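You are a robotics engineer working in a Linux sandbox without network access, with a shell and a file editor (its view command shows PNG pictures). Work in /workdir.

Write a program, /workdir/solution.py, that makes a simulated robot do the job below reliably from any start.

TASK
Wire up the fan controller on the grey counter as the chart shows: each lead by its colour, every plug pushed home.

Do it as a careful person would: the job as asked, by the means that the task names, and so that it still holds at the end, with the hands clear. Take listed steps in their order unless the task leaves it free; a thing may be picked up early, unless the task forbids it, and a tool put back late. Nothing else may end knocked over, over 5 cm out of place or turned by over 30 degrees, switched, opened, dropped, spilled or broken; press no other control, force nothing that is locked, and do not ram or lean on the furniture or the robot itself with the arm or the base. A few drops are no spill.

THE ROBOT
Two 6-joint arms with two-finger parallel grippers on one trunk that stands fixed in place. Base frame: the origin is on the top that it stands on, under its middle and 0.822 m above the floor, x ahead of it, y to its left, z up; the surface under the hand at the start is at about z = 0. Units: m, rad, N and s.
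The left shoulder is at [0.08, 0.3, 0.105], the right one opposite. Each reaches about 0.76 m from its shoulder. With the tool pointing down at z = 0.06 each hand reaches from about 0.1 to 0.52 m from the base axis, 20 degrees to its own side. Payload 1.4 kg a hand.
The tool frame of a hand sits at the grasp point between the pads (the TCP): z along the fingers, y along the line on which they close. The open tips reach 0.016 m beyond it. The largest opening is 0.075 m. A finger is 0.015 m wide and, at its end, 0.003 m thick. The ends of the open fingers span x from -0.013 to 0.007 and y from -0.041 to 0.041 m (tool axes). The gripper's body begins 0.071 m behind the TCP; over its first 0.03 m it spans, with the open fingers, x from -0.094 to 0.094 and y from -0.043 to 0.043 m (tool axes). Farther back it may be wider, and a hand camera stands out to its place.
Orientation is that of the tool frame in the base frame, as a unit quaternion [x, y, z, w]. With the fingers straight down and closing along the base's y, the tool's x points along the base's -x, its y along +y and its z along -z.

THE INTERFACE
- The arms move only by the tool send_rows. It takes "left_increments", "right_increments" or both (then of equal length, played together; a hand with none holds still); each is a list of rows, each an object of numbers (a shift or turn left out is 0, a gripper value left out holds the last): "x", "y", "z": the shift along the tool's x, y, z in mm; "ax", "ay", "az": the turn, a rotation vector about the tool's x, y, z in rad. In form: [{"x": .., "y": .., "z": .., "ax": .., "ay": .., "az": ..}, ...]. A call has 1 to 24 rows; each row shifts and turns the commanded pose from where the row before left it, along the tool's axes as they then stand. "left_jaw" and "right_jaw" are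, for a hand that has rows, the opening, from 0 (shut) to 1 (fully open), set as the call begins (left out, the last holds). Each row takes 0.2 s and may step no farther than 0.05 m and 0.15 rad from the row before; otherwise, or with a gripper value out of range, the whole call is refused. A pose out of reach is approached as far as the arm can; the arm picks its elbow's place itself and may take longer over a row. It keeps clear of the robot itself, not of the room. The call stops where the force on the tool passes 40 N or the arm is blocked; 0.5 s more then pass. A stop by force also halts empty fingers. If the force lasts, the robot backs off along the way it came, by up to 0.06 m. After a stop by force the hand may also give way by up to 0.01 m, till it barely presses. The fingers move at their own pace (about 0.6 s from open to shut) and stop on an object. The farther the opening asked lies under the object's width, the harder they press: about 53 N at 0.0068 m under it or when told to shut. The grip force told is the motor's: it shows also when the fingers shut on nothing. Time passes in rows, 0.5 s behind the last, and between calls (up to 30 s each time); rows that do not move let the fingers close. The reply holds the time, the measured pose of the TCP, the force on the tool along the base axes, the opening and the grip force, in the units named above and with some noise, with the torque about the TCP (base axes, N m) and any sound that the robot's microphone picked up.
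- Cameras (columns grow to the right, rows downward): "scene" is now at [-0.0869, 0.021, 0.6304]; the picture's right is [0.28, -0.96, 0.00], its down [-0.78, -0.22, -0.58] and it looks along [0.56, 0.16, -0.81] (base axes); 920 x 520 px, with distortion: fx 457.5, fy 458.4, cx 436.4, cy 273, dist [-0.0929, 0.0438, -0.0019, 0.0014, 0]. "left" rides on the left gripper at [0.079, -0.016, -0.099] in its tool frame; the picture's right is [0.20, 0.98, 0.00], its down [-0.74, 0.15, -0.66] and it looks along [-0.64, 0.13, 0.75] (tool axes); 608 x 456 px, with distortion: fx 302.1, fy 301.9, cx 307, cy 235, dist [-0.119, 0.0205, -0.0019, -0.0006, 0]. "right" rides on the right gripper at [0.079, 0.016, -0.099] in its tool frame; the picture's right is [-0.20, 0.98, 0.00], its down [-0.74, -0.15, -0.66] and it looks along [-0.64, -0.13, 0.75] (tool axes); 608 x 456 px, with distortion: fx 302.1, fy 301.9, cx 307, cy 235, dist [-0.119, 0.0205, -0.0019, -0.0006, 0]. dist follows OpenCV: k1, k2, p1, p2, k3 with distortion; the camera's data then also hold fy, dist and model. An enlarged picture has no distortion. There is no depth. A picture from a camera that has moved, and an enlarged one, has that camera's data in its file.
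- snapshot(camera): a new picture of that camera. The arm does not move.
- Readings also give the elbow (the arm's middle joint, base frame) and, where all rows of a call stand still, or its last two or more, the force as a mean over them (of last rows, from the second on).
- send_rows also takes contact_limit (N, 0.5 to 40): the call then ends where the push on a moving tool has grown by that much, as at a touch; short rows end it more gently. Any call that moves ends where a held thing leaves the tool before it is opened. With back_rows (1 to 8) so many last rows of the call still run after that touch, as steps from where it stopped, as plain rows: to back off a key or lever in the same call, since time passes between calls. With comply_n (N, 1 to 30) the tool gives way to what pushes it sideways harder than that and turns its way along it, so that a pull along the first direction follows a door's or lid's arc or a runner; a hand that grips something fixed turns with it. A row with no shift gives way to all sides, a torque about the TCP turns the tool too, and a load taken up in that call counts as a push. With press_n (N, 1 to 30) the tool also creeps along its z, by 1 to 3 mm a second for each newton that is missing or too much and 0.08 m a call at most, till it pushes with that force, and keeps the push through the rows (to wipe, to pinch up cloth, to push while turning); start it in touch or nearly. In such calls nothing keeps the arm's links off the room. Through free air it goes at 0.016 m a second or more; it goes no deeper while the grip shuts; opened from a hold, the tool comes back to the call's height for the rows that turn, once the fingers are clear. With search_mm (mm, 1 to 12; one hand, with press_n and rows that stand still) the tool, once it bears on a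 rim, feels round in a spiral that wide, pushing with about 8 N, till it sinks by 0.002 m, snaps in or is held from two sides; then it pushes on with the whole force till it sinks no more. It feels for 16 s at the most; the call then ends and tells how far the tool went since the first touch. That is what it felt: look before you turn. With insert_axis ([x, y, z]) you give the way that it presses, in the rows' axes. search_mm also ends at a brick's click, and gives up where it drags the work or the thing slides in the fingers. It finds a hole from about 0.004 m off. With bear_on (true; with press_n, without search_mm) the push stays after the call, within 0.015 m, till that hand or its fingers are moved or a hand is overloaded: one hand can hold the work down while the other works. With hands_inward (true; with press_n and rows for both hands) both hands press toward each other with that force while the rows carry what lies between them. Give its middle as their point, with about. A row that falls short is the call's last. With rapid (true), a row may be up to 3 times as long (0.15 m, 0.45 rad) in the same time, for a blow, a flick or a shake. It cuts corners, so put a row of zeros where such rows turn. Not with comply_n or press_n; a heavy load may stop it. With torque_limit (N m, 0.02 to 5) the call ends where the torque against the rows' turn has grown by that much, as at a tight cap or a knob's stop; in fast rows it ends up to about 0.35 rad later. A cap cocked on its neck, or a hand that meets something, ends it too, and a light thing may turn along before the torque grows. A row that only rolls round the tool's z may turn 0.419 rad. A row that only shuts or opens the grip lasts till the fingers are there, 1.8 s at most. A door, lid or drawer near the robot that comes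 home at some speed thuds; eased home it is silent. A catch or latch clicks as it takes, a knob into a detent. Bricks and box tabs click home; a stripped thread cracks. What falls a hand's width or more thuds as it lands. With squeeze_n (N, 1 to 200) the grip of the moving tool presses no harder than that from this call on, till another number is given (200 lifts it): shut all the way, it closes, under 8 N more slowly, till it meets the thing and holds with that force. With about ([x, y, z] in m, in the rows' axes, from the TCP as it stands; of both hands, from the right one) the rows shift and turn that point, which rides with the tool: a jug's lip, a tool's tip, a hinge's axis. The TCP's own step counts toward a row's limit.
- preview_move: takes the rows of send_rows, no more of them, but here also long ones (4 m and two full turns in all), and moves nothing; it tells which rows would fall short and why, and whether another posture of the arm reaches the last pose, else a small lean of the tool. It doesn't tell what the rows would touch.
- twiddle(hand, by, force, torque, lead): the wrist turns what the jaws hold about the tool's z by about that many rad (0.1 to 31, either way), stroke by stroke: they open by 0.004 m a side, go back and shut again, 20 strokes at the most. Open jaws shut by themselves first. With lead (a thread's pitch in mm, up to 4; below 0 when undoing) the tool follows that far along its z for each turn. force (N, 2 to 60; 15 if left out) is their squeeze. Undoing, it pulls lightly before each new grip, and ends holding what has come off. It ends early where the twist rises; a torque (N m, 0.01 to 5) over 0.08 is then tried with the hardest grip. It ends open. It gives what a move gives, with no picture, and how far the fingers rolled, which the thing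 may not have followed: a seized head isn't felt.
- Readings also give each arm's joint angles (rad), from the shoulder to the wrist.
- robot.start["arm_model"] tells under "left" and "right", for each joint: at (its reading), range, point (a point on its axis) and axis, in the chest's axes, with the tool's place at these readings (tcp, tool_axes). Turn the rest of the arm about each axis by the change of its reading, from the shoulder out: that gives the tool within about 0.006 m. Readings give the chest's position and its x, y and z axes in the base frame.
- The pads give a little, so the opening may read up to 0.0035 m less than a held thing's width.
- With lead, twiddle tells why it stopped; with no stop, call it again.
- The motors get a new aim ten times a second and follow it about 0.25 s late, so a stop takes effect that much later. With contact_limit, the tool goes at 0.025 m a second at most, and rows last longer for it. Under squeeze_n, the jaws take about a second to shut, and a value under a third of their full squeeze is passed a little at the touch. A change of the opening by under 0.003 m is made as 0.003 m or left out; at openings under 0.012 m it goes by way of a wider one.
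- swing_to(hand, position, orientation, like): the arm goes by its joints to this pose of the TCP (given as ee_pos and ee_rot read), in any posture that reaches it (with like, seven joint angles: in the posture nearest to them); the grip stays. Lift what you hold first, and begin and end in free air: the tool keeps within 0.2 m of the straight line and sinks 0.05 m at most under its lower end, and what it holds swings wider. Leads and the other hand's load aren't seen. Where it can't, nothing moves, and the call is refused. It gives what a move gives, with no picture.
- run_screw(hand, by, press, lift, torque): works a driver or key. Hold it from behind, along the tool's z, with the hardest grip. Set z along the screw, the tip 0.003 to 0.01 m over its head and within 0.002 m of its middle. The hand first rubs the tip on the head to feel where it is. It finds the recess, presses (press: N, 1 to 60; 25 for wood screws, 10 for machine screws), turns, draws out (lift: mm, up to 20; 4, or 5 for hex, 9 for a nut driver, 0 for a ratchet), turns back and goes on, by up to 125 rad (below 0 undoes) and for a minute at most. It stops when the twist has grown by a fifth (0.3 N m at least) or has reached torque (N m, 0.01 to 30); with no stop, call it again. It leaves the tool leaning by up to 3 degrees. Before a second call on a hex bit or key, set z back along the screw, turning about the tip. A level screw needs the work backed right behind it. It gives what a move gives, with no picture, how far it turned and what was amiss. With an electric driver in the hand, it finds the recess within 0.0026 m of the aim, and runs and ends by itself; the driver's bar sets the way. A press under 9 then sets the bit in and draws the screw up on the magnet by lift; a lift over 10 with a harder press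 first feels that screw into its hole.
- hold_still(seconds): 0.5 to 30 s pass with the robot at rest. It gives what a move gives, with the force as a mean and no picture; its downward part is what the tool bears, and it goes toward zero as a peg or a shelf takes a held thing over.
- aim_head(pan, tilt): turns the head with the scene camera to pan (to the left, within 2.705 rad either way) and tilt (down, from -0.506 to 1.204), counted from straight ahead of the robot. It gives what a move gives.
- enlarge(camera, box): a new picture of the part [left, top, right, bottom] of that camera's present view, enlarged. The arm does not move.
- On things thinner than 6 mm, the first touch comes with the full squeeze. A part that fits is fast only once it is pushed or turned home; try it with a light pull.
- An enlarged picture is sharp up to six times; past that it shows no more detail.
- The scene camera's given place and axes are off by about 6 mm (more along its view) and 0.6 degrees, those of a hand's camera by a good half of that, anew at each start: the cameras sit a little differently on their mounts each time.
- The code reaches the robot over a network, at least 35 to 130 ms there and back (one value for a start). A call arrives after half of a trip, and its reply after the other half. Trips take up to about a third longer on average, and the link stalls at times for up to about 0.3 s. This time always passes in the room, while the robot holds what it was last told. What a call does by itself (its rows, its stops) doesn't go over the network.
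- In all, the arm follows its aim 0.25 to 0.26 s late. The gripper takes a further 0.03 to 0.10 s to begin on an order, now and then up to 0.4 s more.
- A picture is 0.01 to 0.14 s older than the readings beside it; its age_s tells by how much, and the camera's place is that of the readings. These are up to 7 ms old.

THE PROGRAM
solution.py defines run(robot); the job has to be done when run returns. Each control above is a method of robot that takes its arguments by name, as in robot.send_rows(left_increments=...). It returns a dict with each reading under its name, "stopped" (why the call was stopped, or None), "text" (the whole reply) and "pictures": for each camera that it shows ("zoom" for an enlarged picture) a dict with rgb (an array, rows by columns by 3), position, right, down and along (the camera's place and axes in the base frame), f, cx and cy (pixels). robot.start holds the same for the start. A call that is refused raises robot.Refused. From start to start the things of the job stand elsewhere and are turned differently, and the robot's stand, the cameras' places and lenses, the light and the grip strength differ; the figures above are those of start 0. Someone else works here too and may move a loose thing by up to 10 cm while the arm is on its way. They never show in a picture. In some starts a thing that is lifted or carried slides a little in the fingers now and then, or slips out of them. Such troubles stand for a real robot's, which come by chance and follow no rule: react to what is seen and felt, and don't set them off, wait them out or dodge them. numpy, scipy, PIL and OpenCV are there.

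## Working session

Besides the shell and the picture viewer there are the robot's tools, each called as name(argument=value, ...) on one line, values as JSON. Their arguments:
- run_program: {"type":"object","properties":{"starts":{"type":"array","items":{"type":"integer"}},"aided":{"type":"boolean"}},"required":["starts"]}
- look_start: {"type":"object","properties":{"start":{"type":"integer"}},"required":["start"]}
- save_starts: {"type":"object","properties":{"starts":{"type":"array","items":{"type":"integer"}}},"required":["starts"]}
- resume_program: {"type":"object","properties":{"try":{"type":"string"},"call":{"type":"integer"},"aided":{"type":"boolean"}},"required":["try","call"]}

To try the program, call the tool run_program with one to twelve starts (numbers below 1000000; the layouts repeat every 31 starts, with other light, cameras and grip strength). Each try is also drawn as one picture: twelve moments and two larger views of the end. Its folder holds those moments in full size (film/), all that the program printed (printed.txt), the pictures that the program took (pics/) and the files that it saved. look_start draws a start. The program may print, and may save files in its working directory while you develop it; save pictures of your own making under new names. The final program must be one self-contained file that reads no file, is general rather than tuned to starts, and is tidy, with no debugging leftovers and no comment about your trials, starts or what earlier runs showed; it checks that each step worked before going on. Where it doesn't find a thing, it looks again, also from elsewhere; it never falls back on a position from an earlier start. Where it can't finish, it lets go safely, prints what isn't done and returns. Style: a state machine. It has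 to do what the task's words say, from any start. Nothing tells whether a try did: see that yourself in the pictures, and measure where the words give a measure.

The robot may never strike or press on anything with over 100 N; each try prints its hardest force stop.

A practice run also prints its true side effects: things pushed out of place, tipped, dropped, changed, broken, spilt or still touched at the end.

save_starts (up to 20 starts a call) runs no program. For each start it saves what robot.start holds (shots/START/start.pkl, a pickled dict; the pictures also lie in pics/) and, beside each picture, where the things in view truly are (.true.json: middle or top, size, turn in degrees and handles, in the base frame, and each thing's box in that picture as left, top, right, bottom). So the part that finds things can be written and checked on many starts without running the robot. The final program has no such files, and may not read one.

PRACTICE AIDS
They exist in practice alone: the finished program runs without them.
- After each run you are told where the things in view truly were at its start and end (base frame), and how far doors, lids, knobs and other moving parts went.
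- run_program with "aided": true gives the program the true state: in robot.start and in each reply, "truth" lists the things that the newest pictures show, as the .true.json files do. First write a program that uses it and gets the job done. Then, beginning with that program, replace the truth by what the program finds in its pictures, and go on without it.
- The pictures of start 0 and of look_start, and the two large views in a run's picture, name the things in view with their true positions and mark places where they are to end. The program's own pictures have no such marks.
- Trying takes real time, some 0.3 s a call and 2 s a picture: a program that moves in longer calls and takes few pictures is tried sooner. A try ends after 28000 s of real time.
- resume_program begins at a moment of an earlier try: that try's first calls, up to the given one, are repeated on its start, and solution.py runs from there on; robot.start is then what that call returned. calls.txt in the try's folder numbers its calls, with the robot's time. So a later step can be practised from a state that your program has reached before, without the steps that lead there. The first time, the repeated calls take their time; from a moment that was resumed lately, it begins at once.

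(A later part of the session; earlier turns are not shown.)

```bash
cd /workdir; ls; ls dev dev/parts; wc -l dev/parts/*; cat dev/parts/00_head.py dev/parts/10_kin.py
```

```text
dev
pics
runs
shots
solution.py
start0
view
dev:
__pycache__
build.sh
data.py
dbg.py
kin.py
mont.py
mot.py
parts
rect.py
sol.py
t1.py
t2.py
t3.py
t4.py
t5.py
t6.py
t7.py
v.py
w.py

dev/parts:
00_head.py
10_kin.py
20_vision.py
30_arm.py
40_world.py
50_job.py
   87 dev/parts/00_head.py
   70 dev/parts/10_kin.py
  331 dev/parts/20_vision.py
  126 dev/parts/30_arm.py
  127 dev/parts/40_world.py
  343 dev/parts/50_job.py
 1084 total
"""Wires the fan controller: each plug is picked up, stood upright in the fingers and pushed into its socket."""
from dataclasses import dataclass
from itertools import product

import cv2
import numpy as np
from numpy.linalg import norm
from scipy.spatial.transform import Rotation

# The chart, in an order that works outward from the middle, so that a hand never works between two arches of cable.
WIRING = [("blue", "controller FAN", "blower FAN"), ("white", "controller ALARM", "buzzer ALARM"),
          ("green", "controller MEAT", "hub MEAT"), ("yellow", "controller PIT", "hub PIT"),
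          ("red", "controller POWER", "battery POWER"), ("orange", "battery LIGHT", "grill LIGHT")]

# The leads: hue range in degrees, and the measures of their plugs.
HUES = {"red": (-14, 12), "orange": (17, 35), "yellow": (39, 76), "green": (115, 160), "blue": (205, 240)}
PIN_LENGTH = {"yellow": 0.014, "green": 0.014, "white": 0.014, "blue": 0.010, "red": 0.010, "orange": 0.010}
PIN_RADIUS = {"yellow": 0.00175, "green": 0.00175, "white": 0.00175, "blue": 0.00275, "red": 0.00275, "orange": 0.00275}
BODY, RADIUS, CORNER_RADIUS = 0.028, 0.0056, 0.006
TETHER = 0.31  # how far from its seated end a lead's free plug may be taken

# The screwed-down devices, measured from the controller's middle socket: sockets (x, y), blocks (x0, x1, y0, y1, top).
RING_RADIUS, TOP = 0.0095, 0.040
SOCKETS = {
    "controller PIT": (0, 0.1), "controller MEAT": (0, 0.05), "controller ALARM": (0, 0),
    "controller FAN": (0, -0.05), "controller POWER": (0, -0.1),
    "hub PIT": (0.1825, 0.249), "hub MEAT": (0.1825, 0.193), "buzzer ALARM": (0.1825, 0.0705),
    "blower FAN": (0.1825, -0.0595), "battery POWER": (0.1825, -0.1915), "battery LIGHT": (0.1825, -0.2475),
    "grill LIGHT": (0.1825, -0.369)}
CASES = np.array([(-0.034, 0.075, -0.124, 0.124, TOP), (0.149, 0.222, 0.162, 0.279, TOP),
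                  (0.149, 0.222, 0.033, 0.107, TOP), (0.149, 0.222, -0.099, -0.018, TOP),
                  (0.149, 0.222, -0.278, -0.160, TOP), (0.149, 0.222, -0.405, -0.331, TOP)])
TABS = np.array([(0.008, 0.032, -0.146, 0.146, 0.005), (0.173, 0.198, -0.427, 0.301, 0.005)])
BACKDROP = np.array([(0.228, 0.300, 0.170, 0.270, 0.14), (0.222, 0.262, 0.048, 0.092, 0.07),
                     (0.222, 0.295, -0.138, -0.020, 0.045), (0.225, 0.300, -0.400, -0.335, 0.18),
                     (0.285, 0.400, -0.300, 0.220, 0.50)])

# The robot: links, joint ranges, and what stands on the counter (base frame).
SIDE = {"left": 1, "right": -1}
UPPER_ARM, FOREARM, FOREARM_BEND, WRIST, HAND = 0.264, 0.2522, 0.2403, 0.074, np.array([0.044, 0.0, 0.166])
JOINT_LOW = np.array([-2.58, -1.535, 0.55, -1.535, -1.535, -2.059])
JOINT_HIGH = np.array([2.58, 2.059, 3.054, 1.535, 1.535, 2.059])
PARK = np.array([0.3, -1.0, 1.9, -0.2, 0.0, 0.0])
ROBOT_FEET = np.array([(0.02, 0.10, 0.26, 0.34, 0.14), (0.02, 0.10, -0.34, -0.26, 0.14),
                       (0.02, 0.10, 0.20, 0.40, 0.02), (0.02, 0.10, -0.40, -0.20, 0.02),
                       (-0.10, 0.06, -0.055, 0.055, 0.70)])

# The hand (tool frame): edges of an open finger, balls (x, y, z, radius) that fill a finger and the rest.
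FINGER_EDGES = np.array([
    [[0.0045, 0.0373, 0.0158], [-0.0036, 0.0373, 0.0159]], [[-0.0033, 0.0373, 0.0164], [-0.0134, 0.0375, 0.0061]],
    [[0.0072, 0.0368, 0.0152], [0.0070, 0.0387, -0.0199]], [[0.0072, 0.0402, 0.0144], [0.0069, 0.0442, -0.0069]]])
FINGER_BALLS = np.array([(0.001, 0.002, 0.011, 0.004), (-0.012, 0.002, 0.001, 0.004), (-0.030, 0.004, -0.014, 0.004),
                         (-0.058, 0.007, -0.041, 0.005), (-0.086, 0.008, -0.069, 0.006), (0.001, 0.004, -0.020, 0.006),
                         (-0.003, 0.012, -0.050, 0.012)])
HAND_BALLS = np.array([(x, y, -0.092, 0.02) for x in (-0.074, -0.044, -0.012) for y in (-0.023, 0.023)]
                      + [(-0.044, 0, -0.13, 0.04), (-0.044, 0, -0.18, 0.04), (0.04, 0, -0.11, 0.02),
                         (0.088, -0.012, -0.11, 0.02), (0.088, 0.012, -0.11, 0.02)])
PINCH = np.array([0.001, 0.0, 0.011])  # where the pads hold a plug
REACH = 0.0205  # how far the plug's body is to stand out from there
FULL_OPENING, PICK_OPENING = 0.075, 0.024
LOW_TILT, INSERT_ANGLE = np.radians(33), np.radians(24)

UP = np.array([0.0, 0.0, 1.0])


class Setback(Exception):
    """A step did not work; the job goes on from a fresh look."""


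def unit(vectors):
    return vectors / np.maximum(norm(vectors, axis=-1, keepdims=True), 1e-12)


def ramp(values, zero, one):
    return np.clip((values - zero) / (one - zero), 0, 1)


def wrap(angle):
    return (angle + np.pi) % (2 * np.pi) - np.pi


def bearing(vector):
    return np.arctan2(vector[1], vector[0])


def direction(heading, rise=0.0):
    return np.stack([np.cos(heading) * np.cos(rise), np.sin(heading) * np.cos(rise), np.sin(rise) + 0 * heading], axis=-1)


# --------------------------------------------------------------------------- kinematics

def about(axis, angle):
    """Rotation about the x (0), y (1) or z (2) axis."""
    i, j = (axis + 1) % 3, (axis + 2) % 3
    matrix = np.eye(3)
    matrix[i, i] = matrix[j, j] = np.cos(angle)
    matrix[j, i], matrix[i, j] = np.sin(angle), -np.sin(angle)
    return matrix


def turn_between(start, end):
    """The shortest rotation that takes one direction to another."""
    axis = np.cross(start, end)
    return Rotation.from_rotvec(unit(axis) * np.arctan2(norm(axis), start @ end)).as_matrix()


def tool_axes(heading, tilt):
    """Fingers down with the camera's side toward heading; a positive tilt raises the camera."""
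    return about(2, heading) @ about(1, -tilt) @ about(0, np.pi)


def shoulder(hand):
    return np.array([0.06, 0.3 * SIDE[hand], 0.105])


def forward(hand, joints):
    swing, lift, elbow, pitch, yaw, roll = joints
    reach = sum(length * np.array([np.sin(angle), 0, np.cos(angle)]) for length, angle in (
        (UPPER_ARM, lift), (FOREARM, lift + elbow - FOREARM_BEND), (WRIST, lift + elbow + pitch)))
    axes = about(2, swing) @ about(1, lift + elbow + pitch) @ about(0, yaw) @ about(2, roll)
    return shoulder(hand) + about(2, swing) @ (reach + [0.02, 0, 0]) + axes @ HAND, axes


def inverse(hand, place, axes, spare=0.0):
    """Joint angles for a tool pose, or None unless every joint has that much to spare."""
    wrist = place - axes @ HAND - shoulder(hand)
    swing = bearing(wrist)
    local = about(2, -swing) @ axes
    pitch = np.arctan2(local[0, 2], local[2, 2]) % (2 * np.pi)
    out, up = norm(wrist[:2]) - 0.02 - WRIST * np.sin(pitch), wrist[2] - WRIST * np.cos(pitch)
    cosine = (out ** 2 + up ** 2 - UPPER_ARM ** 2 - FOREARM ** 2) / (2 * UPPER_ARM * FOREARM)
    if abs(cosine) > 1 or norm(wrist[:2]) < 0.07:
        return None
    bend = np.arccos(cosine)
    lift = np.arctan2(out, up) - np.arctan2(FOREARM * np.sin(bend), UPPER_ARM + FOREARM * cosine)
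    joints = np.array([swing, lift, bend + FOREARM_BEND, pitch - lift - bend - FOREARM_BEND,
                       np.arcsin(np.clip(-local[1, 2], -1, 1)), np.arctan2(local[1, 0], local[1, 1])])
    return joints if np.all((joints > JOINT_LOW + spare) & (joints < JOINT_HIGH - spare)) else None


def raised(joints, angle):
    """The same arm, leaned back from its shoulder."""
    return joints - [0, angle, 0, 0, 0, 0]


def hand_balls(place, axes, opening):
    """Centres and radii of balls that fill the hand."""
    finger = FINGER_BALLS + [0, opening / 2, 0, 0]
    balls = np.vstack([finger, finger * [1, -1, 1, 1], HAND_BALLS])
    return place + balls[:, :3] @ axes.T, balls[:, 3]


def block_distance(points, blocks):
    """Distance of each point from the nearest block."""
    low = np.column_stack([blocks[:, 0], blocks[:, 2], -np.ones(len(blocks))])
    outside = np.maximum(low - points[..., None, :], points[..., None, :] - blocks[:, [1, 3, 4]])
    return (norm(np.maximum(outside, 0), axis=-1) + np.minimum(outside.max(axis=-1), 0)).min(axis=-1)
```

```bash
cd /workdir; cat dev/parts/20_vision.py
```

```text
# --------------------------------------------------------------------------- pictures

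class View:
    """A picture with its pinhole camera."""

    def __init__(self, rgb, origin, axes, focal, centre):
        self.rgb, self.origin, self.axes = rgb, np.array(origin, float), np.array(axes, float)
        self.focal, self.centre = float(focal), np.array(centre, float)

    @classmethod
    def of(cls, picture):
        return cls(np.asarray(picture["rgb"], np.float32), picture["position"],
                   [picture["right"], picture["down"], picture["along"]],
                   picture["f"], (picture["cx"], picture["cy"]))

    def project(self, points):
        local = (np.asarray(points, float) - self.origin) @ self.axes.T
        return self.centre + self.focal * local[..., :2] / np.maximum(local[..., 2:], 1e-3)

    def ray(self, pixels):
        flat = (np.asarray(pixels, float) - self.centre) / self.focal
        return unit(flat @ self.axes[:2] + self.axes[2])

    def at_height(self, pixels, height):
        ray = self.ray(pixels)
        return self.origin + ray * (height - self.origin[2]) / np.minimum(ray[..., 2:], -1e-3)

    def scale(self, point):
        """Pixels to a metre at this point."""
        return self.focal / max((point - self.origin) @ self.axes[2], 0.02)

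    def shows(self, points, border=0):
        pixels = self.project(points)
        return np.all((pixels > border) & (pixels < np.array(self.rgb.shape[1::-1]) - border), axis=-1)

    def colour_map(self, colour, grey):
        """How much each pixel looks like that lead (0 to 1); grey is the counter's colour in this camera."""
        rgb = np.minimum(cv2.GaussianBlur(self.rgb, (0, 0), 0.7) / grey, 255 / grey.max()).astype(np.float32)
        hue, saturation, value = cv2.split(cv2.cvtColor(rgb, cv2.COLOR_RGB2HSV))
        if colour == "white":
            return ramp(rgb.mean(axis=2), 1.14, 1.36) * ramp(saturation, 0.30, 0.20)
        low, high = HUES[colour]
        hue = (hue + 60) % 360 - 60
        return (ramp(hue, low - 3, low + 2) * ramp(hue, high + 3, high - 2)
                * ramp(saturation * np.maximum(value, 1), 0.2, 0.4) * ramp(value, 0.2, 0.4))

    def edge_map(self, floor=0.035):
        """Edge tensors (xx, xy, yy) that reach 1 on any clear edge, faint or strong."""
        image = cv2.GaussianBlur(np.sqrt(self.rgb + 10), (0, 0), 1.2)
        dx, dy = (cv2.Sobel(image, cv2.CV_32F, i, 1 - i, scale=0.125) for i in (1, 0))
        tensor = np.dstack([(a * b).mean(axis=2) for a, b in ((dx, dx), (dx, dy), (dy, dy))])
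        strongest = cv2.dilate(tensor[..., 0] + tensor[..., 2], np.ones((7, 7), np.uint8))
        return tensor / (strongest + floor ** 2)[..., None]


def stitch(views):
    """One view from several enlargements of the same camera."""
    focal = views[0].focal
    low = np.min([-view.centre / view.focal for view in views], axis=0)
    high = np.max([(np.array(view.rgb.shape[1::-1]) - view.centre) / view.focal for view in views], axis=0)
    width, height = ((high - low) * focal).astype(int)
    rgb = np.zeros((height, width, 3), np.float32)
    for view in views:
        scale = focal / view.focal
        placing = np.column_stack([scale * np.eye(2), -low * focal - scale * view.centre])
        cv2.warpAffine(view.rgb, placing, (width, height), rgb, borderMode=cv2.BORDER_TRANSPARENT)
    return View(rgb, views[0].origin, views[0].axes, focal, -low * focal)


def sample(image, pixels):
    flat = pixels.reshape(len(pixels), -1, 2).astype(np.float32)
    return cv2.remap(image, flat, None, cv2.INTER_LINEAR).reshape(pixels.shape[:-1] + image.shape[2:])


def widen(edges, sigma):
    """An edge map whose edges are felt from farther off."""
    return cv2.GaussianBlur(edges, (0, 0), sigma) * np.hypot(1, sigma / 1.2) if sigma else edges


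def edge_support(edges, starts, ends, count):
    """Mean edge strength along image segments, counting only edges that run along them."""
    steps = (np.arange(count)[:, None] + 0.5) / count
    tensor = sample(edges, starts[..., None, :] + (ends - starts)[..., None, :] * steps).mean(axis=-2)
    dx, dy = np.moveaxis(unit(ends - starts), -1, 0)
    return tensor[..., 0] * dy * dy - 2 * tensor[..., 1] * dx * dy + tensor[..., 2] * dx * dx


def climb(score, start, spread, rounds=10, count=160):
    """Cross-entropy search for the parameters with the highest score."""
    random = np.random.default_rng(1)
    best = mean = np.array(start, float)
    spread = np.array(spread, float)
    shape, top = np.eye(len(mean)), -np.inf
    for _ in range(rounds):
        steps = random.standard_normal((count, len(mean))) @ np.linalg.cholesky(shape).T
        trials = np.vstack([best, mean, mean + steps * spread])
        scores = score(trials)
        order = np.argsort(-scores)[:count // 7]
        best, top = trials[order[0]], scores[order[0]]
        offsets = (trials[order] - mean) / spread
        shape = 0.25 * shape + 0.75 * offsets.T @ offsets / len(order) + 1e-10 * np.eye(len(mean))
        mean = trials[order].mean(axis=0)
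    return best, top


# --------------------------------------------------------------------------- plugs in pictures

def facing_frame(view, centres, axes):
    """Unit vectors across a plug: one sideways in the picture, one toward the camera."""
    side = unit(np.cross(axes, view.origin - centres))
    return side, np.cross(side, axes)


def outline_score(view, mask, centres, axes, gap):
    """How well plug bodies (axes point to the pin) fill a colour map, with gap metres of play."""
    side, toward = facing_frame(view, centres, axes)
    slant = np.sum(axes * unit(view.origin - centres), axis=1)[:, None]
    stretch = 1 / np.sqrt(np.maximum(1 - slant ** 2, 0.15))
    along, cap = np.linspace(-1, 1, 6) * (BODY / 2 - 0.002), np.array([-0.7, 0, 0.7])

    def colour(lengthwise, across, depth=0.0):
        lengthwise, across, depth = (np.broadcast_to(part, np.broadcast(lengthwise, across, depth, slant).shape)
                                     for part in (lengthwise, across, depth))
        points = (centres[:, None] + lengthwise[..., None] * axes[:, None]
                  + across[..., None] * side[:, None] + depth[..., None] * toward[:, None])
        return sample(mask, view.project(points)).mean(axis=1)

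    def end(sign, shift):
        bulge = -sign * np.sign(slant) * np.sqrt(1 - cap ** 2) * RADIUS
        return sign * (BODY / 2 + shift * stretch), cap * RADIUS, bulge

    flanks = [colour(along, sign * (RADIUS - gap)) - colour(along, sign * (RADIUS + gap)) for sign in (1, -1)]
    front = colour(*end(1, -gap)) - colour(*end(1, gap))
    shoulders = colour(*end(-1, -gap)) - sum(colour(-BODY / 2 - (gap + 0.002) * stretch, sign * (RADIUS + 0.0003))
                                             for sign in (1, -1)) / 2
    tail = colour(-BODY / 2 - np.array([0.004, 0.008, 0.012, 0.016]), 0.0)
    nose = colour(BODY / 2 + RADIUS * abs(slant) * stretch + np.array([0.004, 0.008]), 0.0)
    return (1.5 * sum(flanks) + 1.5 * front + shoulders + 1.5 * tail + colour(along, 0.0) - 0.7 * nose) / 8


def find_plugs(view, mask, resting_place, depth_doubt=0.002):
    """All plug-shaped parts of a colour map, best first, as (score, centre, axis).

    resting_place(pixel) tells where a plug seen at that pixel would lie.
    """
    thickness = cv2.distanceTransform((mask > 0.4).astype(np.uint8), cv2.DIST_L2, 5)
    smooth = cv2.GaussianBlur(thickness, (0, 0), 1.5)
    rows, columns = np.nonzero((smooth >= cv2.dilate(smooth, np.ones((5, 5), np.uint8))) & (thickness > 2))
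    seeds = []
    for index in np.argsort(-thickness[rows, columns]):
        place = resting_place(np.array([columns[index], rows[index]]))
        if place is None or not 0.0031 < thickness[rows[index], columns[index]] / view.scale(place) < 0.011:
            continue
        if len(seeds) < 40 and all(norm(place - other) > 0.009 for other in seeds):
            seeds.append(place)
    heading, rise, shift = (grid.ravel() for grid in np.meshgrid(
        np.radians(np.arange(0, 360, 10)), [0, -0.6, -1.1], np.linspace(-0.009, 0.009, 7)))
    found = []
    for seed in seeds:
        axes = direction(heading, rise)
        centres = seed + shift[:, None] * axes
        scores = outline_score(view, mask, centres, axes, 0.002) + 0.05 * rise
        best = scores.argmax()
        if scores[best] < 0.45:
            continue
        basis = np.vstack([view.axes[:2], unit(seed - view.origin)])

        def score(trials, gap):
            return (outline_score(view, mask, centres[best] + trials[:, :3] @ basis, direction(*trials[:, 3:].T), gap)
                    - 0.01 * (trials[:, 2] / depth_doubt) ** 2 - 0.08 * abs(trials[:, 4]))

        pose = [0, 0, 0, heading[best], rise[best]]
        pose, _ = climb(lambda t: score(t, 0.0014), pose, [0.002, 0.002, depth_doubt, 0.12, 0.2], 6, 100)
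        value = score(pose[None], 0.0018)[0]
        pose, _ = climb(lambda t: score(t, 0.0007), pose, [0.0007, 0.0007, depth_doubt / 2, 0.04, 0.1], 6, 100)
        found.append((value, centres[best] + pose[:3] @ basis, direction(*pose[3:])))
    found.sort(key=lambda plug: -plug[0])
    distinct = []
    for plug in found:
        if all(norm(view.project(plug[1]) - view.project(other[1])) > 0.0095 * view.scale(plug[1])
               for other in distinct):
            distinct.append(plug)
    return distinct


def fit_hand_camera(views):
    """Where a hand camera truly sits (tool frame), from the edges of the open fingers; also the fit's score."""
    edges = sum(view.edge_map() for view in views) / len(views)
    lines = np.concatenate([FINGER_EDGES, FINGER_EDGES * [1, -1, 1]])

    def score(shifts, edges):
        ends = views[0].project(lines - shifts[:, None, None, :])
        return edge_support(edges, ends[:, :, 0], ends[:, :, 1], 12).mean(axis=1)

    grid = np.stack(np.meshgrid(*[np.linspace(-0.012, 0.012, 21)] * 3), axis=-1).reshape(-1, 3)
    fits = [climb(lambda shifts: score(shifts, edges), shift, [0.0007] * 3, 6, 80)
            for shift in grid[np.argsort(-score(grid, widen(edges, 3)))[:8]]]
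    shift, value = max(fits, key=lambda fit: fit[1])
    return views[0].origin + shift, value


def held_pose(trials):
    """Front face centre and axis (tool frame) of a plug in the fingers, from reach, offset, side, angle and slew."""
    reach, offset, side, angle, slew = trials.T[:5]
    axes = unit(np.stack([np.sin(angle), slew, np.cos(angle)], axis=-1))
    across = np.stack([np.cos(angle), 0 * angle, -np.sin(angle)], axis=-1)
    return PINCH + reach[:, None] * axes + offset[:, None] * across + side[:, None] * [0, 1, 0], axes


def held_lines(view, trials, colour):
    """The picture's segments of a held plug's edges: sides, ridges, front, back and pin."""
    fronts, axes = held_pose(trials)
    side, toward = facing_frame(view, fronts, axes)
    turns = (trials[:, 5:6] + np.arange(7) * np.pi / 3)[..., None]
    corners = fronts[:, None] + CORNER_RADIUS * (np.cos(turns) * side[:, None] + np.sin(turns) * toward[:, None])
    front, middle, back = (view.project(corners - length * axes[:, None]) for length in (0, 0.4 * BODY, BODY))
    length, radius = PIN_LENGTH[colour], PIN_RADIUS[colour]
    pin = [view.project(fronts[:, None] + along * axes[:, None] + radius * side[:, None] * [[1], [-1]])
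           for along in (0.4 * length, length - 0.0012)]
    return [(front[:, [0, 3]], middle[:, [0, 3]]), (front[:, 1:3], back[:, 1:3]), (front[:, :3], front[:, 1:4]),
            (back[:, :3], back[:, 1:4]), tuple(pin)]


def fit_held_plug(view, mask, colour, angle):
    """Pose parameters of the plug in the fingers (view in the tool frame), and the fit's score."""
    edges = view.edge_map()
    usual, doubt = np.array([0.015, 0, 0, angle, 0]), np.array([0.02, 0.004, 0.0012, 0.6, 0.04])

    def outline(trials, gap):
        fronts, axes = held_pose(trials)
        side, toward = facing_frame(view, fronts, axes)
        slant = np.sign(np.sum(axes * (view.origin - fronts), axis=1))[:, None]
        along, across = np.array([0.002, 0.005, 0.008, 0.002, 0.005, 0.008]), np.repeat([1, -1], 3)
        cap = np.array([-0.8, -0.55, 0.55, 0.8])

        def tint(lengthwise, sideways, depth):
            return sample(mask, view.project(fronts[:, None] + lengthwise[:, None] * axes[:, None]
                                             + sideways[:, None] * side[:, None]
                                             + depth[..., None] * toward[:, None])).mean(axis=1)

        bulge = -slant * np.sqrt(1 - cap ** 2) * RADIUS
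        return (tint(-along, across * (RADIUS - gap), 0 * along) - tint(-along, across * (RADIUS + gap), 0 * along)
                + tint(0 * cap - gap, cap * RADIUS, bulge) - tint(0 * cap + gap, cap * RADIUS, bulge)) / 2

    def prior(trials):
        return 0.02 * (((trials[:, :5] - usual) / doubt) ** 2).sum(axis=1)

    def score(trials, edges):
        support = [edge_support(edges, *ends, 10) for ends in held_lines(view, trials, colour)]
        lengths = norm(np.subtract(*held_lines(view, trials, colour)[2]), axis=-1)
        return ((2 * support[0].mean(axis=1) + 1.5 * support[1].mean(axis=1)
                 + 2.5 * (support[2] * lengths).sum(axis=1) / lengths.sum(axis=1)
                 + 0.7 * support[3].mean(axis=1) + 0.8 * support[4].mean(axis=1)) / 7.5
                + 0.4 * outline(trials, 0.0012) - prior(trials) - np.maximum(abs(trials[:, 5]) - 0.6, 0))

    grid = np.stack(np.meshgrid(np.arange(0.002, 0.034, 0.001), [0], np.linspace(-0.002, 0.002, 5),
                                angle + np.linspace(-0.5, 0.5, 11), np.linspace(-0.08, 0.08, 3)), axis=-1).reshape(-1, 5)
    rough = grid[np.argmax(outline(grid, 0.002) + outline(grid, 0.001) - 2 * prior(grid))]
    wide, fits = widen(edges, 3), []
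    for roll in (-0.35, 0, 0.35):
        pose, _ = climb(lambda t: score(t, wide), [*rough, roll], [0.0015, 0.002, 0.0006, 0.15, 0.03, 0.15], 10, 200)
        fits.append(climb(lambda t: score(t, edges), pose, [0.0006, 0.0008, 0.0002, 0.04, 0.01, 0.04], 12, 200))
    return max(fits, key=lambda fit: fit[1])


# --------------------------------------------------------------------------- sockets in pictures

def ring_points(centres, leans, radius, count=48):
    turns = np.linspace(0, 2 * np.pi, count, endpoint=False)
    flat = np.stack([np.cos(turns), np.sin(turns)], axis=-1) * radius
    return centres[:, None] + np.concatenate([np.broadcast_to(flat, (len(centres), count, 2)),
                                              -(leans @ flat.T)[..., None]], axis=-1)


def fit_ring(view, guess, reach, hidden):
    """Centre and upward normal of the socket's ring near guess, and the share of its rim that was seen.

    hidden marks the pixels that the held plug and the fingers cover.
    """
    edges = view.edge_map(0.02) * ~hidden[..., None]
    blue = np.log(cv2.GaussianBlur(view.rgb[..., 2], (0, 0), 1.5) + 20)
    sight = unit(guess - view.origin)
    basis = np.vstack([view.axes[:2], sight])

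    def score(trials, edges, gap):
        centres, leans = guess + trials[:, :3] @ basis, trials[:, 3:]
        rim, inner, outer = (view.project(ring_points(centres, leans, RING_RADIUS + shift)) for shift in (0, -gap, gap))
        tangent = unit(np.roll(rim, -1, axis=1) - np.roll(rim, 1, axis=1))
        brighter = ramp(sample(blue, inner) - sample(blue, outer), 0, 0.05)
        return (edge_support(edges, rim - tangent, rim + tangent, 1) * (0.3 + 0.7 * brighter)).mean(axis=1)

    span = np.arange(-reach, reach, 0.0007)
    grid = np.stack(np.meshgrid(span, span, np.linspace(-0.012, 0.012, 3), [0], [0]), axis=-1).reshape(-1, 5)
    wide = widen(edges, 0.0006 * view.scale(guess))
    scores = np.concatenate([score(part, wide, 0.0015) for part in np.array_split(grid, 1 + len(grid) // 8000)])
    fits = []
    for _ in range(3):
        pose = grid[scores.argmax()]
        scores[norm(grid[:, :2] - pose[:2], axis=1) < 0.004] = -1
        pose, _ = climb(lambda t: score(t, wide, 0.0012), pose, [0.0005, 0.0005, 0.006, 0.06, 0.06], 6, 120)
        fits.append(climb(lambda t: score(t, edges, 0.0008), pose, [0.0002, 0.0002, 0.002, 0.02, 0.02], 10, 120))
    pose, value = max(fits, key=lambda fit: fit[1])
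    return guess + pose[:3] @ basis, unit(np.array([*pose[3:], 1])), value


def fit_panel(view):
    """Place of the controller's middle socket, the turn of the panel and the fit's score, from the scene picture."""
    step = 0.001
    xs, ys = np.arange(0.15, 0.72, step), np.arange(-0.45, 0.70, step)
    plane = np.stack(np.broadcast_arrays(xs[:, None], ys, TOP), axis=-1)
    top_view = sample(view.rgb.min(axis=2), view.project(plane))
    radius = np.hypot(*np.mgrid[-13:14, -13:14]) * step
    ring = (ramp(radius, RING_RADIUS + 0.0007, RING_RADIUS - 0.0007) * ramp(radius, 0.001, 0.004)).astype(np.float32)
    likeness = np.maximum(np.pad(cv2.matchTemplate(top_view, ring, cv2.TM_CCOEFF_NORMED), 13), 0) ** 2
    layout = np.array(list(SOCKETS.values()))

    def score(trials, image):
        cos, sin = trials[:, 3:] * np.cos(trials[:, 2:3]), trials[:, 3:] * np.sin(trials[:, 2:3])
        x = trials[:, :1] + cos * layout[:, 0] - sin * layout[:, 1]
        y = trials[:, 1:2] + sin * layout[:, 0] + cos * layout[:, 1]
        return sample(image, np.stack([y - ys[0], x - xs[0]], axis=-1) / step).mean(axis=1)

    grid = np.stack(np.meshgrid(np.arange(0.18, 0.48, 0.004), np.arange(-0.05, 0.40, 0.004),
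                                np.linspace(-0.2, 0.2, 21), [1]), axis=-1).reshape(-1, 4)
    wide = cv2.GaussianBlur(cv2.dilate(likeness, np.ones((5, 5), np.uint8)), (0, 0), 2)
    scores = np.concatenate([score(part, wide) for part in np.array_split(grid, 10)])
    pose, _ = climb(lambda trials: score(trials, wide), grid[scores.argmax()], [0.002, 0.002, 0.01, 0.01], 6)
    pose, value = climb(lambda trials: score(trials, likeness), pose, [0.001, 0.001, 0.004, 0.004], 8)
    return pose[:2], pose[2], value
```

```bash
cd /workdir; cat dev/parts/30_arm.py dev/parts/40_world.py
```

```text
# --------------------------------------------------------------------------- the arms

def enlarge(robot, camera, box):
    reply = robot.enlarge(camera=camera, box=[int(round(edge)) for edge in box])
    return View.of(reply["pictures"]["zoom"])


class Arm:
    """One arm: its readings, the pose that it was last told, and its hand camera."""

    def __init__(self, robot, hand):
        self.robot, self.hand = robot, hand
        self.heard = ""
        self.read(robot.start)
        self.told = self.place, self.axes
        picture = robot.start["pictures"][hand]
        lens = View.of(picture)
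        self.lens = View(lens.rgb, (lens.origin - self.place) @ self.axes, lens.axes @ self.axes, lens.focal, lens.centre)
        self.grey = None
        self.ground = 0.0  # the height at which the readings put the counter
        self.parked = False

    def read(self, reply):
        hand, side = self.hand, SIDE[self.hand]
        self.place = np.array(reply[hand + "_ee_pos"], float)
        self.axes = Rotation.from_quat(reply[hand + "_ee_rot"]).as_matrix()
        self.force = np.array(reply[hand + "_wrist_force"], float)
        self.opening = reply[hand + "_gripper_width"]
        angles = reply[hand + "_joint angles"]
        self.joints = np.array([-side * angles[0], angles[1], angles[3], angles[4],
                                -side * (angles[5] - np.pi / 2), -side * angles[6]])
        self.stopped = reply.get("stopped")
        self.heard += "".join(line for line in reply.get("text", "").splitlines() if line.startswith("heard"))
        if self.stopped:
            self.told = self.place, self.axes

    def swing(self, joints):
        """Goes to a posture by the joints."""
        side = SIDE[self.hand]
        self.told = place, axes = forward(self.hand, joints)
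        like = [-side * joints[0], joints[1], 0, joints[2], joints[3], np.pi / 2 - side * joints[4], -side * joints[5]]
        self.parked = False
        self.read(self.robot.swing_to(hand=self.hand, position=place.tolist(), like=[float(angle) for angle in like],
                                      orientation=Rotation.from_matrix(axes).as_quat().tolist()))

    def play(self, poses, opening=None, **options):
        """Sends tool poses as rows; False if the arm was stopped on the way."""
        if opening is not None:
            options[self.hand + "_jaw"] = opening / FULL_OPENING
        self.parked = False
        for first in range(0, len(poses), 24):
            rows = []
            for place, axes in poses[first:first + 24]:
                shift = (place - self.told[0]) @ self.told[1] * 1000
                turn = Rotation.from_matrix(self.told[1].T @ axes).as_rotvec()
                rows.append(dict(zip(("x", "y", "z", "ax", "ay", "az"), map(float, [*shift, *turn]))))
                self.told = place, axes
            self.read(self.robot.send_rows(**{self.hand + "_increments": rows}, **options))
            if self.stopped:
                return False
        return True

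    def shift(self, offset, turn=np.eye(3), step=0.02, rest=0, **options):
        """Shifts and turns the told pose along a straight line (base axes)."""
        (place, axes), vector = self.told, Rotation.from_matrix(turn).as_rotvec()
        count = int(max(1, np.ceil(norm(offset) / step), np.ceil(norm(vector) / 0.1)))
        poses = [(place + np.asarray(offset) * part, Rotation.from_rotvec(vector * part).as_matrix() @ axes)
                 for part in np.arange(1, count + 1) / count]
        return self.play(poses + poses[-1:] * rest, **options)

    def go(self, place, axes, **options):
        """Brings the measured pose to this one."""
        return self.shift(place - self.place, axes @ self.axes.T, **options)

    def grip(self, opening, **options):
        self.shift(np.zeros(3), rest=4, opening=opening, **options)

    def touch(self, depth, limit=3.0):
        """Sinks until the hand meets something; False if it met nothing."""
        return not self.shift(-depth * UP, step=0.003, contact_limit=limit)

    def follow(self, postures, **options):
        """Goes through postures along straight lines of the joints."""
        poses = []
        for start, end in zip(postures, postures[1:]):
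            for count in range(1, 200):
                leg = [forward(self.hand, start + (end - start) * part / count) for part in range(count + 1)]
                if all(norm(a[0] - b[0]) < 0.03 and np.trace(a[1].T @ b[1]) > 1 + 2 * np.cos(0.12)
                       for a, b in zip(leg, leg[1:])):
                    break
            poses += leg[1:]
        return self.play(poses, **options)

    def holds_plug(self):
        return 0.0075 < self.opening < 0.0135

    def look(self, point, width):
        """An enlargement round a point (tool frame), that many of the camera's pixels wide; a view in the tool frame."""
        size = np.array(self.lens.rgb.shape[1::-1], float)
        half = size * min(width / size[0], 1) / 2
        middle = np.clip(self.lens.project(point), half, size - half)
        view = enlarge(self.robot, self.hand, [*(middle - half), *(middle + half)])
        return View(view.rgb, self.lens.origin, self.lens.axes, view.focal, view.centre)

    def in_base(self, view):
        return View(view.rgb, self.place + self.axes @ view.origin, view.axes @ self.axes.T, view.focal, view.centre)

    def look_at(self, point, width):
        return self.in_base(self.look((point - self.place) @ self.axes, width))

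    def calibrate(self):
        """Finds the hand camera's true place and the counter's colour in it, over three backgrounds."""
        side, views, greys = SIDE[self.hand], [], []
        for x, y in ((0.30, 0.28), (0.27, 0.26), (0.24, 0.24), (0.27, 0.20), (0.30, 0.16)):
            place, axes = np.array([x, y * side, 0.13]), tool_axes(-side * 1.9, 0.15)
            self.follow([self.joints, inverse(self.hand, place, axes)], opening=FULL_OPENING)
            views.append(self.look(PINCH, 270))
            greys.append(np.median(views[-1].rgb[:150].reshape(-1, 3), axis=0))
            if len(views) >= 2:
                origin, score = fit_hand_camera(views)
                if score > 0.55:
                    self.lens.origin = origin
                    break
        self.grey = np.median(greys, axis=0)


# --------------------------------------------------------------------------- the counter

@dataclass
class Plug:
    """A loose plug: the middle of its body and the direction of its pin."""
    centre: np.ndarray
    axis: np.ndarray
    score: float = 1.0

    @property
    def heading(self):
        return bearing(self.axis)

    def grasp(self, tilt, flipped=False):
        """The tool pose that takes it with the pin toward the camera's side, or away from it if flipped."""
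        axes = tool_axes(self.heading + np.pi * flipped, tilt)
        pinch = self.centre - self.axis * (0 if flipped else REACH - BODY / 2)
        return pinch - axes @ PINCH, axes


class Counter:
    """What the scene camera knows: the devices, the seated plugs and the loose leads."""

    def __init__(self, robot):
        self.robot = robot
        self.origin = self.axes = self.view = self.grey = self.lens = None
        self.fixed_colours, self.maps, self.seated = {}, {}, {}

    def to_base(self, points):
        return self.origin + np.asarray(points, float) @ self.axes.T

    def to_panel(self, points):
        return (np.asarray(points, float) - self.origin) @ self.axes

    def socket(self, name):
        return self.to_base([*SOCKETS[name], TOP])

    def aim(self, pan, tilt):
        self.robot.aim_head(pan=pan, tilt=tilt)
        self.lens = View.of(self.robot.snapshot(camera="scene")["pictures"]["scene"])

    def photograph(self):
        """Takes the working area in four enlargements."""
        corners = self.lens.project([[0.05, 0.62, 0], [0.6, 0.62, TOP], [0.6, -0.36, TOP], [0.05, -0.25, 0]])
        low, high = np.maximum(corners.min(axis=0), 0), np.minimum(corners.max(axis=0), self.lens.rgb.shape[1::-1])
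        size = (high - low) * 0.51
        self.view = stitch([enlarge(self.robot, "scene", [*corner, *(corner + size)])
                            for corner in product(*zip(low, high - size))])
        bare = np.stack(np.meshgrid(np.linspace(0.1, 0.45, 40), np.linspace(-0.2, 0.2, 40), [0]), axis=-1)
        self.grey = np.median(sample(self.view.rgb, self.view.project(bare.reshape(-1, 1, 3)))[:, 0], axis=0)
        self.maps = {}

    def find_devices(self):
        self.photograph()
        place, turn, score = fit_panel(self.view)
        if score < 0.45:
            return False
        self.origin, self.axes = np.array([*place, 0]), about(2, turn)
        devices = self.cover(np.vstack([CASES, TABS, BACKDROP]), 0.004)
        self.fixed_colours = {
            colour: cv2.dilate((devices & (self.view.colour_map(colour, self.grey) > 0.3)).astype(np.uint8),
                               np.ones((3, 3), np.uint8)) > 0 for colour in PIN_LENGTH}
        return True

    def cover(self, blocks, margin):
        """The pixels of the scene picture that show these blocks."""
        image = np.zeros(self.view.rgb.shape[:2], np.uint8)
        for x0, x1, y0, y1, top in blocks:
            corners = list(product((x0 - margin, x1 + margin), (y0 - margin, y1 + margin), (0, top + margin)))
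            cv2.fillConvexPoly(image, cv2.convexHull(self.view.project(self.to_base(corners)).astype(np.int32)), 1)
        return image > 0

    def colour_map(self, colour):
        if colour not in self.maps:
            self.maps[colour] = self.view.colour_map(colour, self.grey) * ~self.fixed_colours[colour]
        return self.maps[colour]

    def support_height(self, point):
        x, y, _ = self.to_panel(point)
        return max([0.0] + [top for x0, x1, y0, y1, top in CASES if x0 < x < x1 and y0 < y < y1])

    def resting_place(self, pixel):
        """Where the sight line through a pixel first comes within a plug's radius of the counter or a case."""
        points = np.array([self.view.at_height(pixel, height) for height in np.linspace(TOP + 0.006, 0.006, 21)])
        meets = block_distance(self.to_panel(points), CASES) < 0.0062
        point = points[meets.argmax() if meets.any() else -1]
        on_counter = 0 < point[0] < self.origin[0] + 0.27 and -0.45 < point[1] < 0.68
        return point if on_counter and block_distance(point, ROBOT_FEET) > 0 else None

    def loose_plugs(self, colour):
        found = find_plugs(self.view, self.colour_map(colour), self.resting_place)
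        standing = [self.view.project(self.socket(name) + BODY / 2 * UP)
                    for name, seated in self.seated.items() if seated == colour]
        return [Plug(centre, axis, score) for score, centre, axis in found
                if all(norm(self.view.project(centre) - pixel) > 0.012 * self.view.scale(centre) for pixel in standing)]

    def clutter(self, colours):
        """A function that gives the distance of points on the counter from the nearest of these leads."""
        xs, ys = np.arange(-0.05, 0.65, 0.002), np.arange(-0.5, 0.75, 0.002)
        pixels = self.view.project(np.stack(np.broadcast_arrays(xs[:, None], ys, 0.003), axis=-1))
        leads = sample(np.max([self.colour_map(colour) for colour in colours], axis=0), pixels) > 0.6
        distance = cv2.distanceTransform((~leads).astype(np.uint8), cv2.DIST_L2, 3) * 0.002
        return lambda points: sample(distance, (np.atleast_2d(points)[:, None, 1::-1] - [ys[0], xs[0]]) / 0.002)[:, 0]

    def clearance(self, place, axes, opening=PICK_OPENING, apart_from=None):
        """The hand's distance from the devices, the seated plugs and the robot's own feet."""
        centres, radii = hand_balls(place, axes, opening)
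        standing = [(x - 0.006, x + 0.006, y - 0.006, y + 0.006, TOP + 0.045)
                    for x, y in (SOCKETS[name] for name in self.seated if name != apart_from)]
        distance = np.minimum(block_distance(self.to_panel(centres), np.vstack([CASES, BACKDROP, *standing])),
                              block_distance(centres, ROBOT_FEET))
        return (distance - radii).min()

    def route(self, hand, start, end, opening):
        """Postures that lead from one to another, raised just enough to clear everything."""
        def room(joints):
            place, axes = forward(hand, joints)
            centres, radii = hand_balls(place, axes, opening)
            return min(self.clearance(place, axes, opening), (centres[:, 2] - radii).min() - 0.02)

        for lift in (0, 0.1, 0.2, 0.3, 0.45, 0.6, 0.8):
            first, last = raised(start, lift), raised(end, lift)
            if all(room(first + (last - first) * part) > 0.04 for part in np.linspace(0.1, 0.9, 13)):
                break
        return [start, first, last, end] if lift else [start, end]
```

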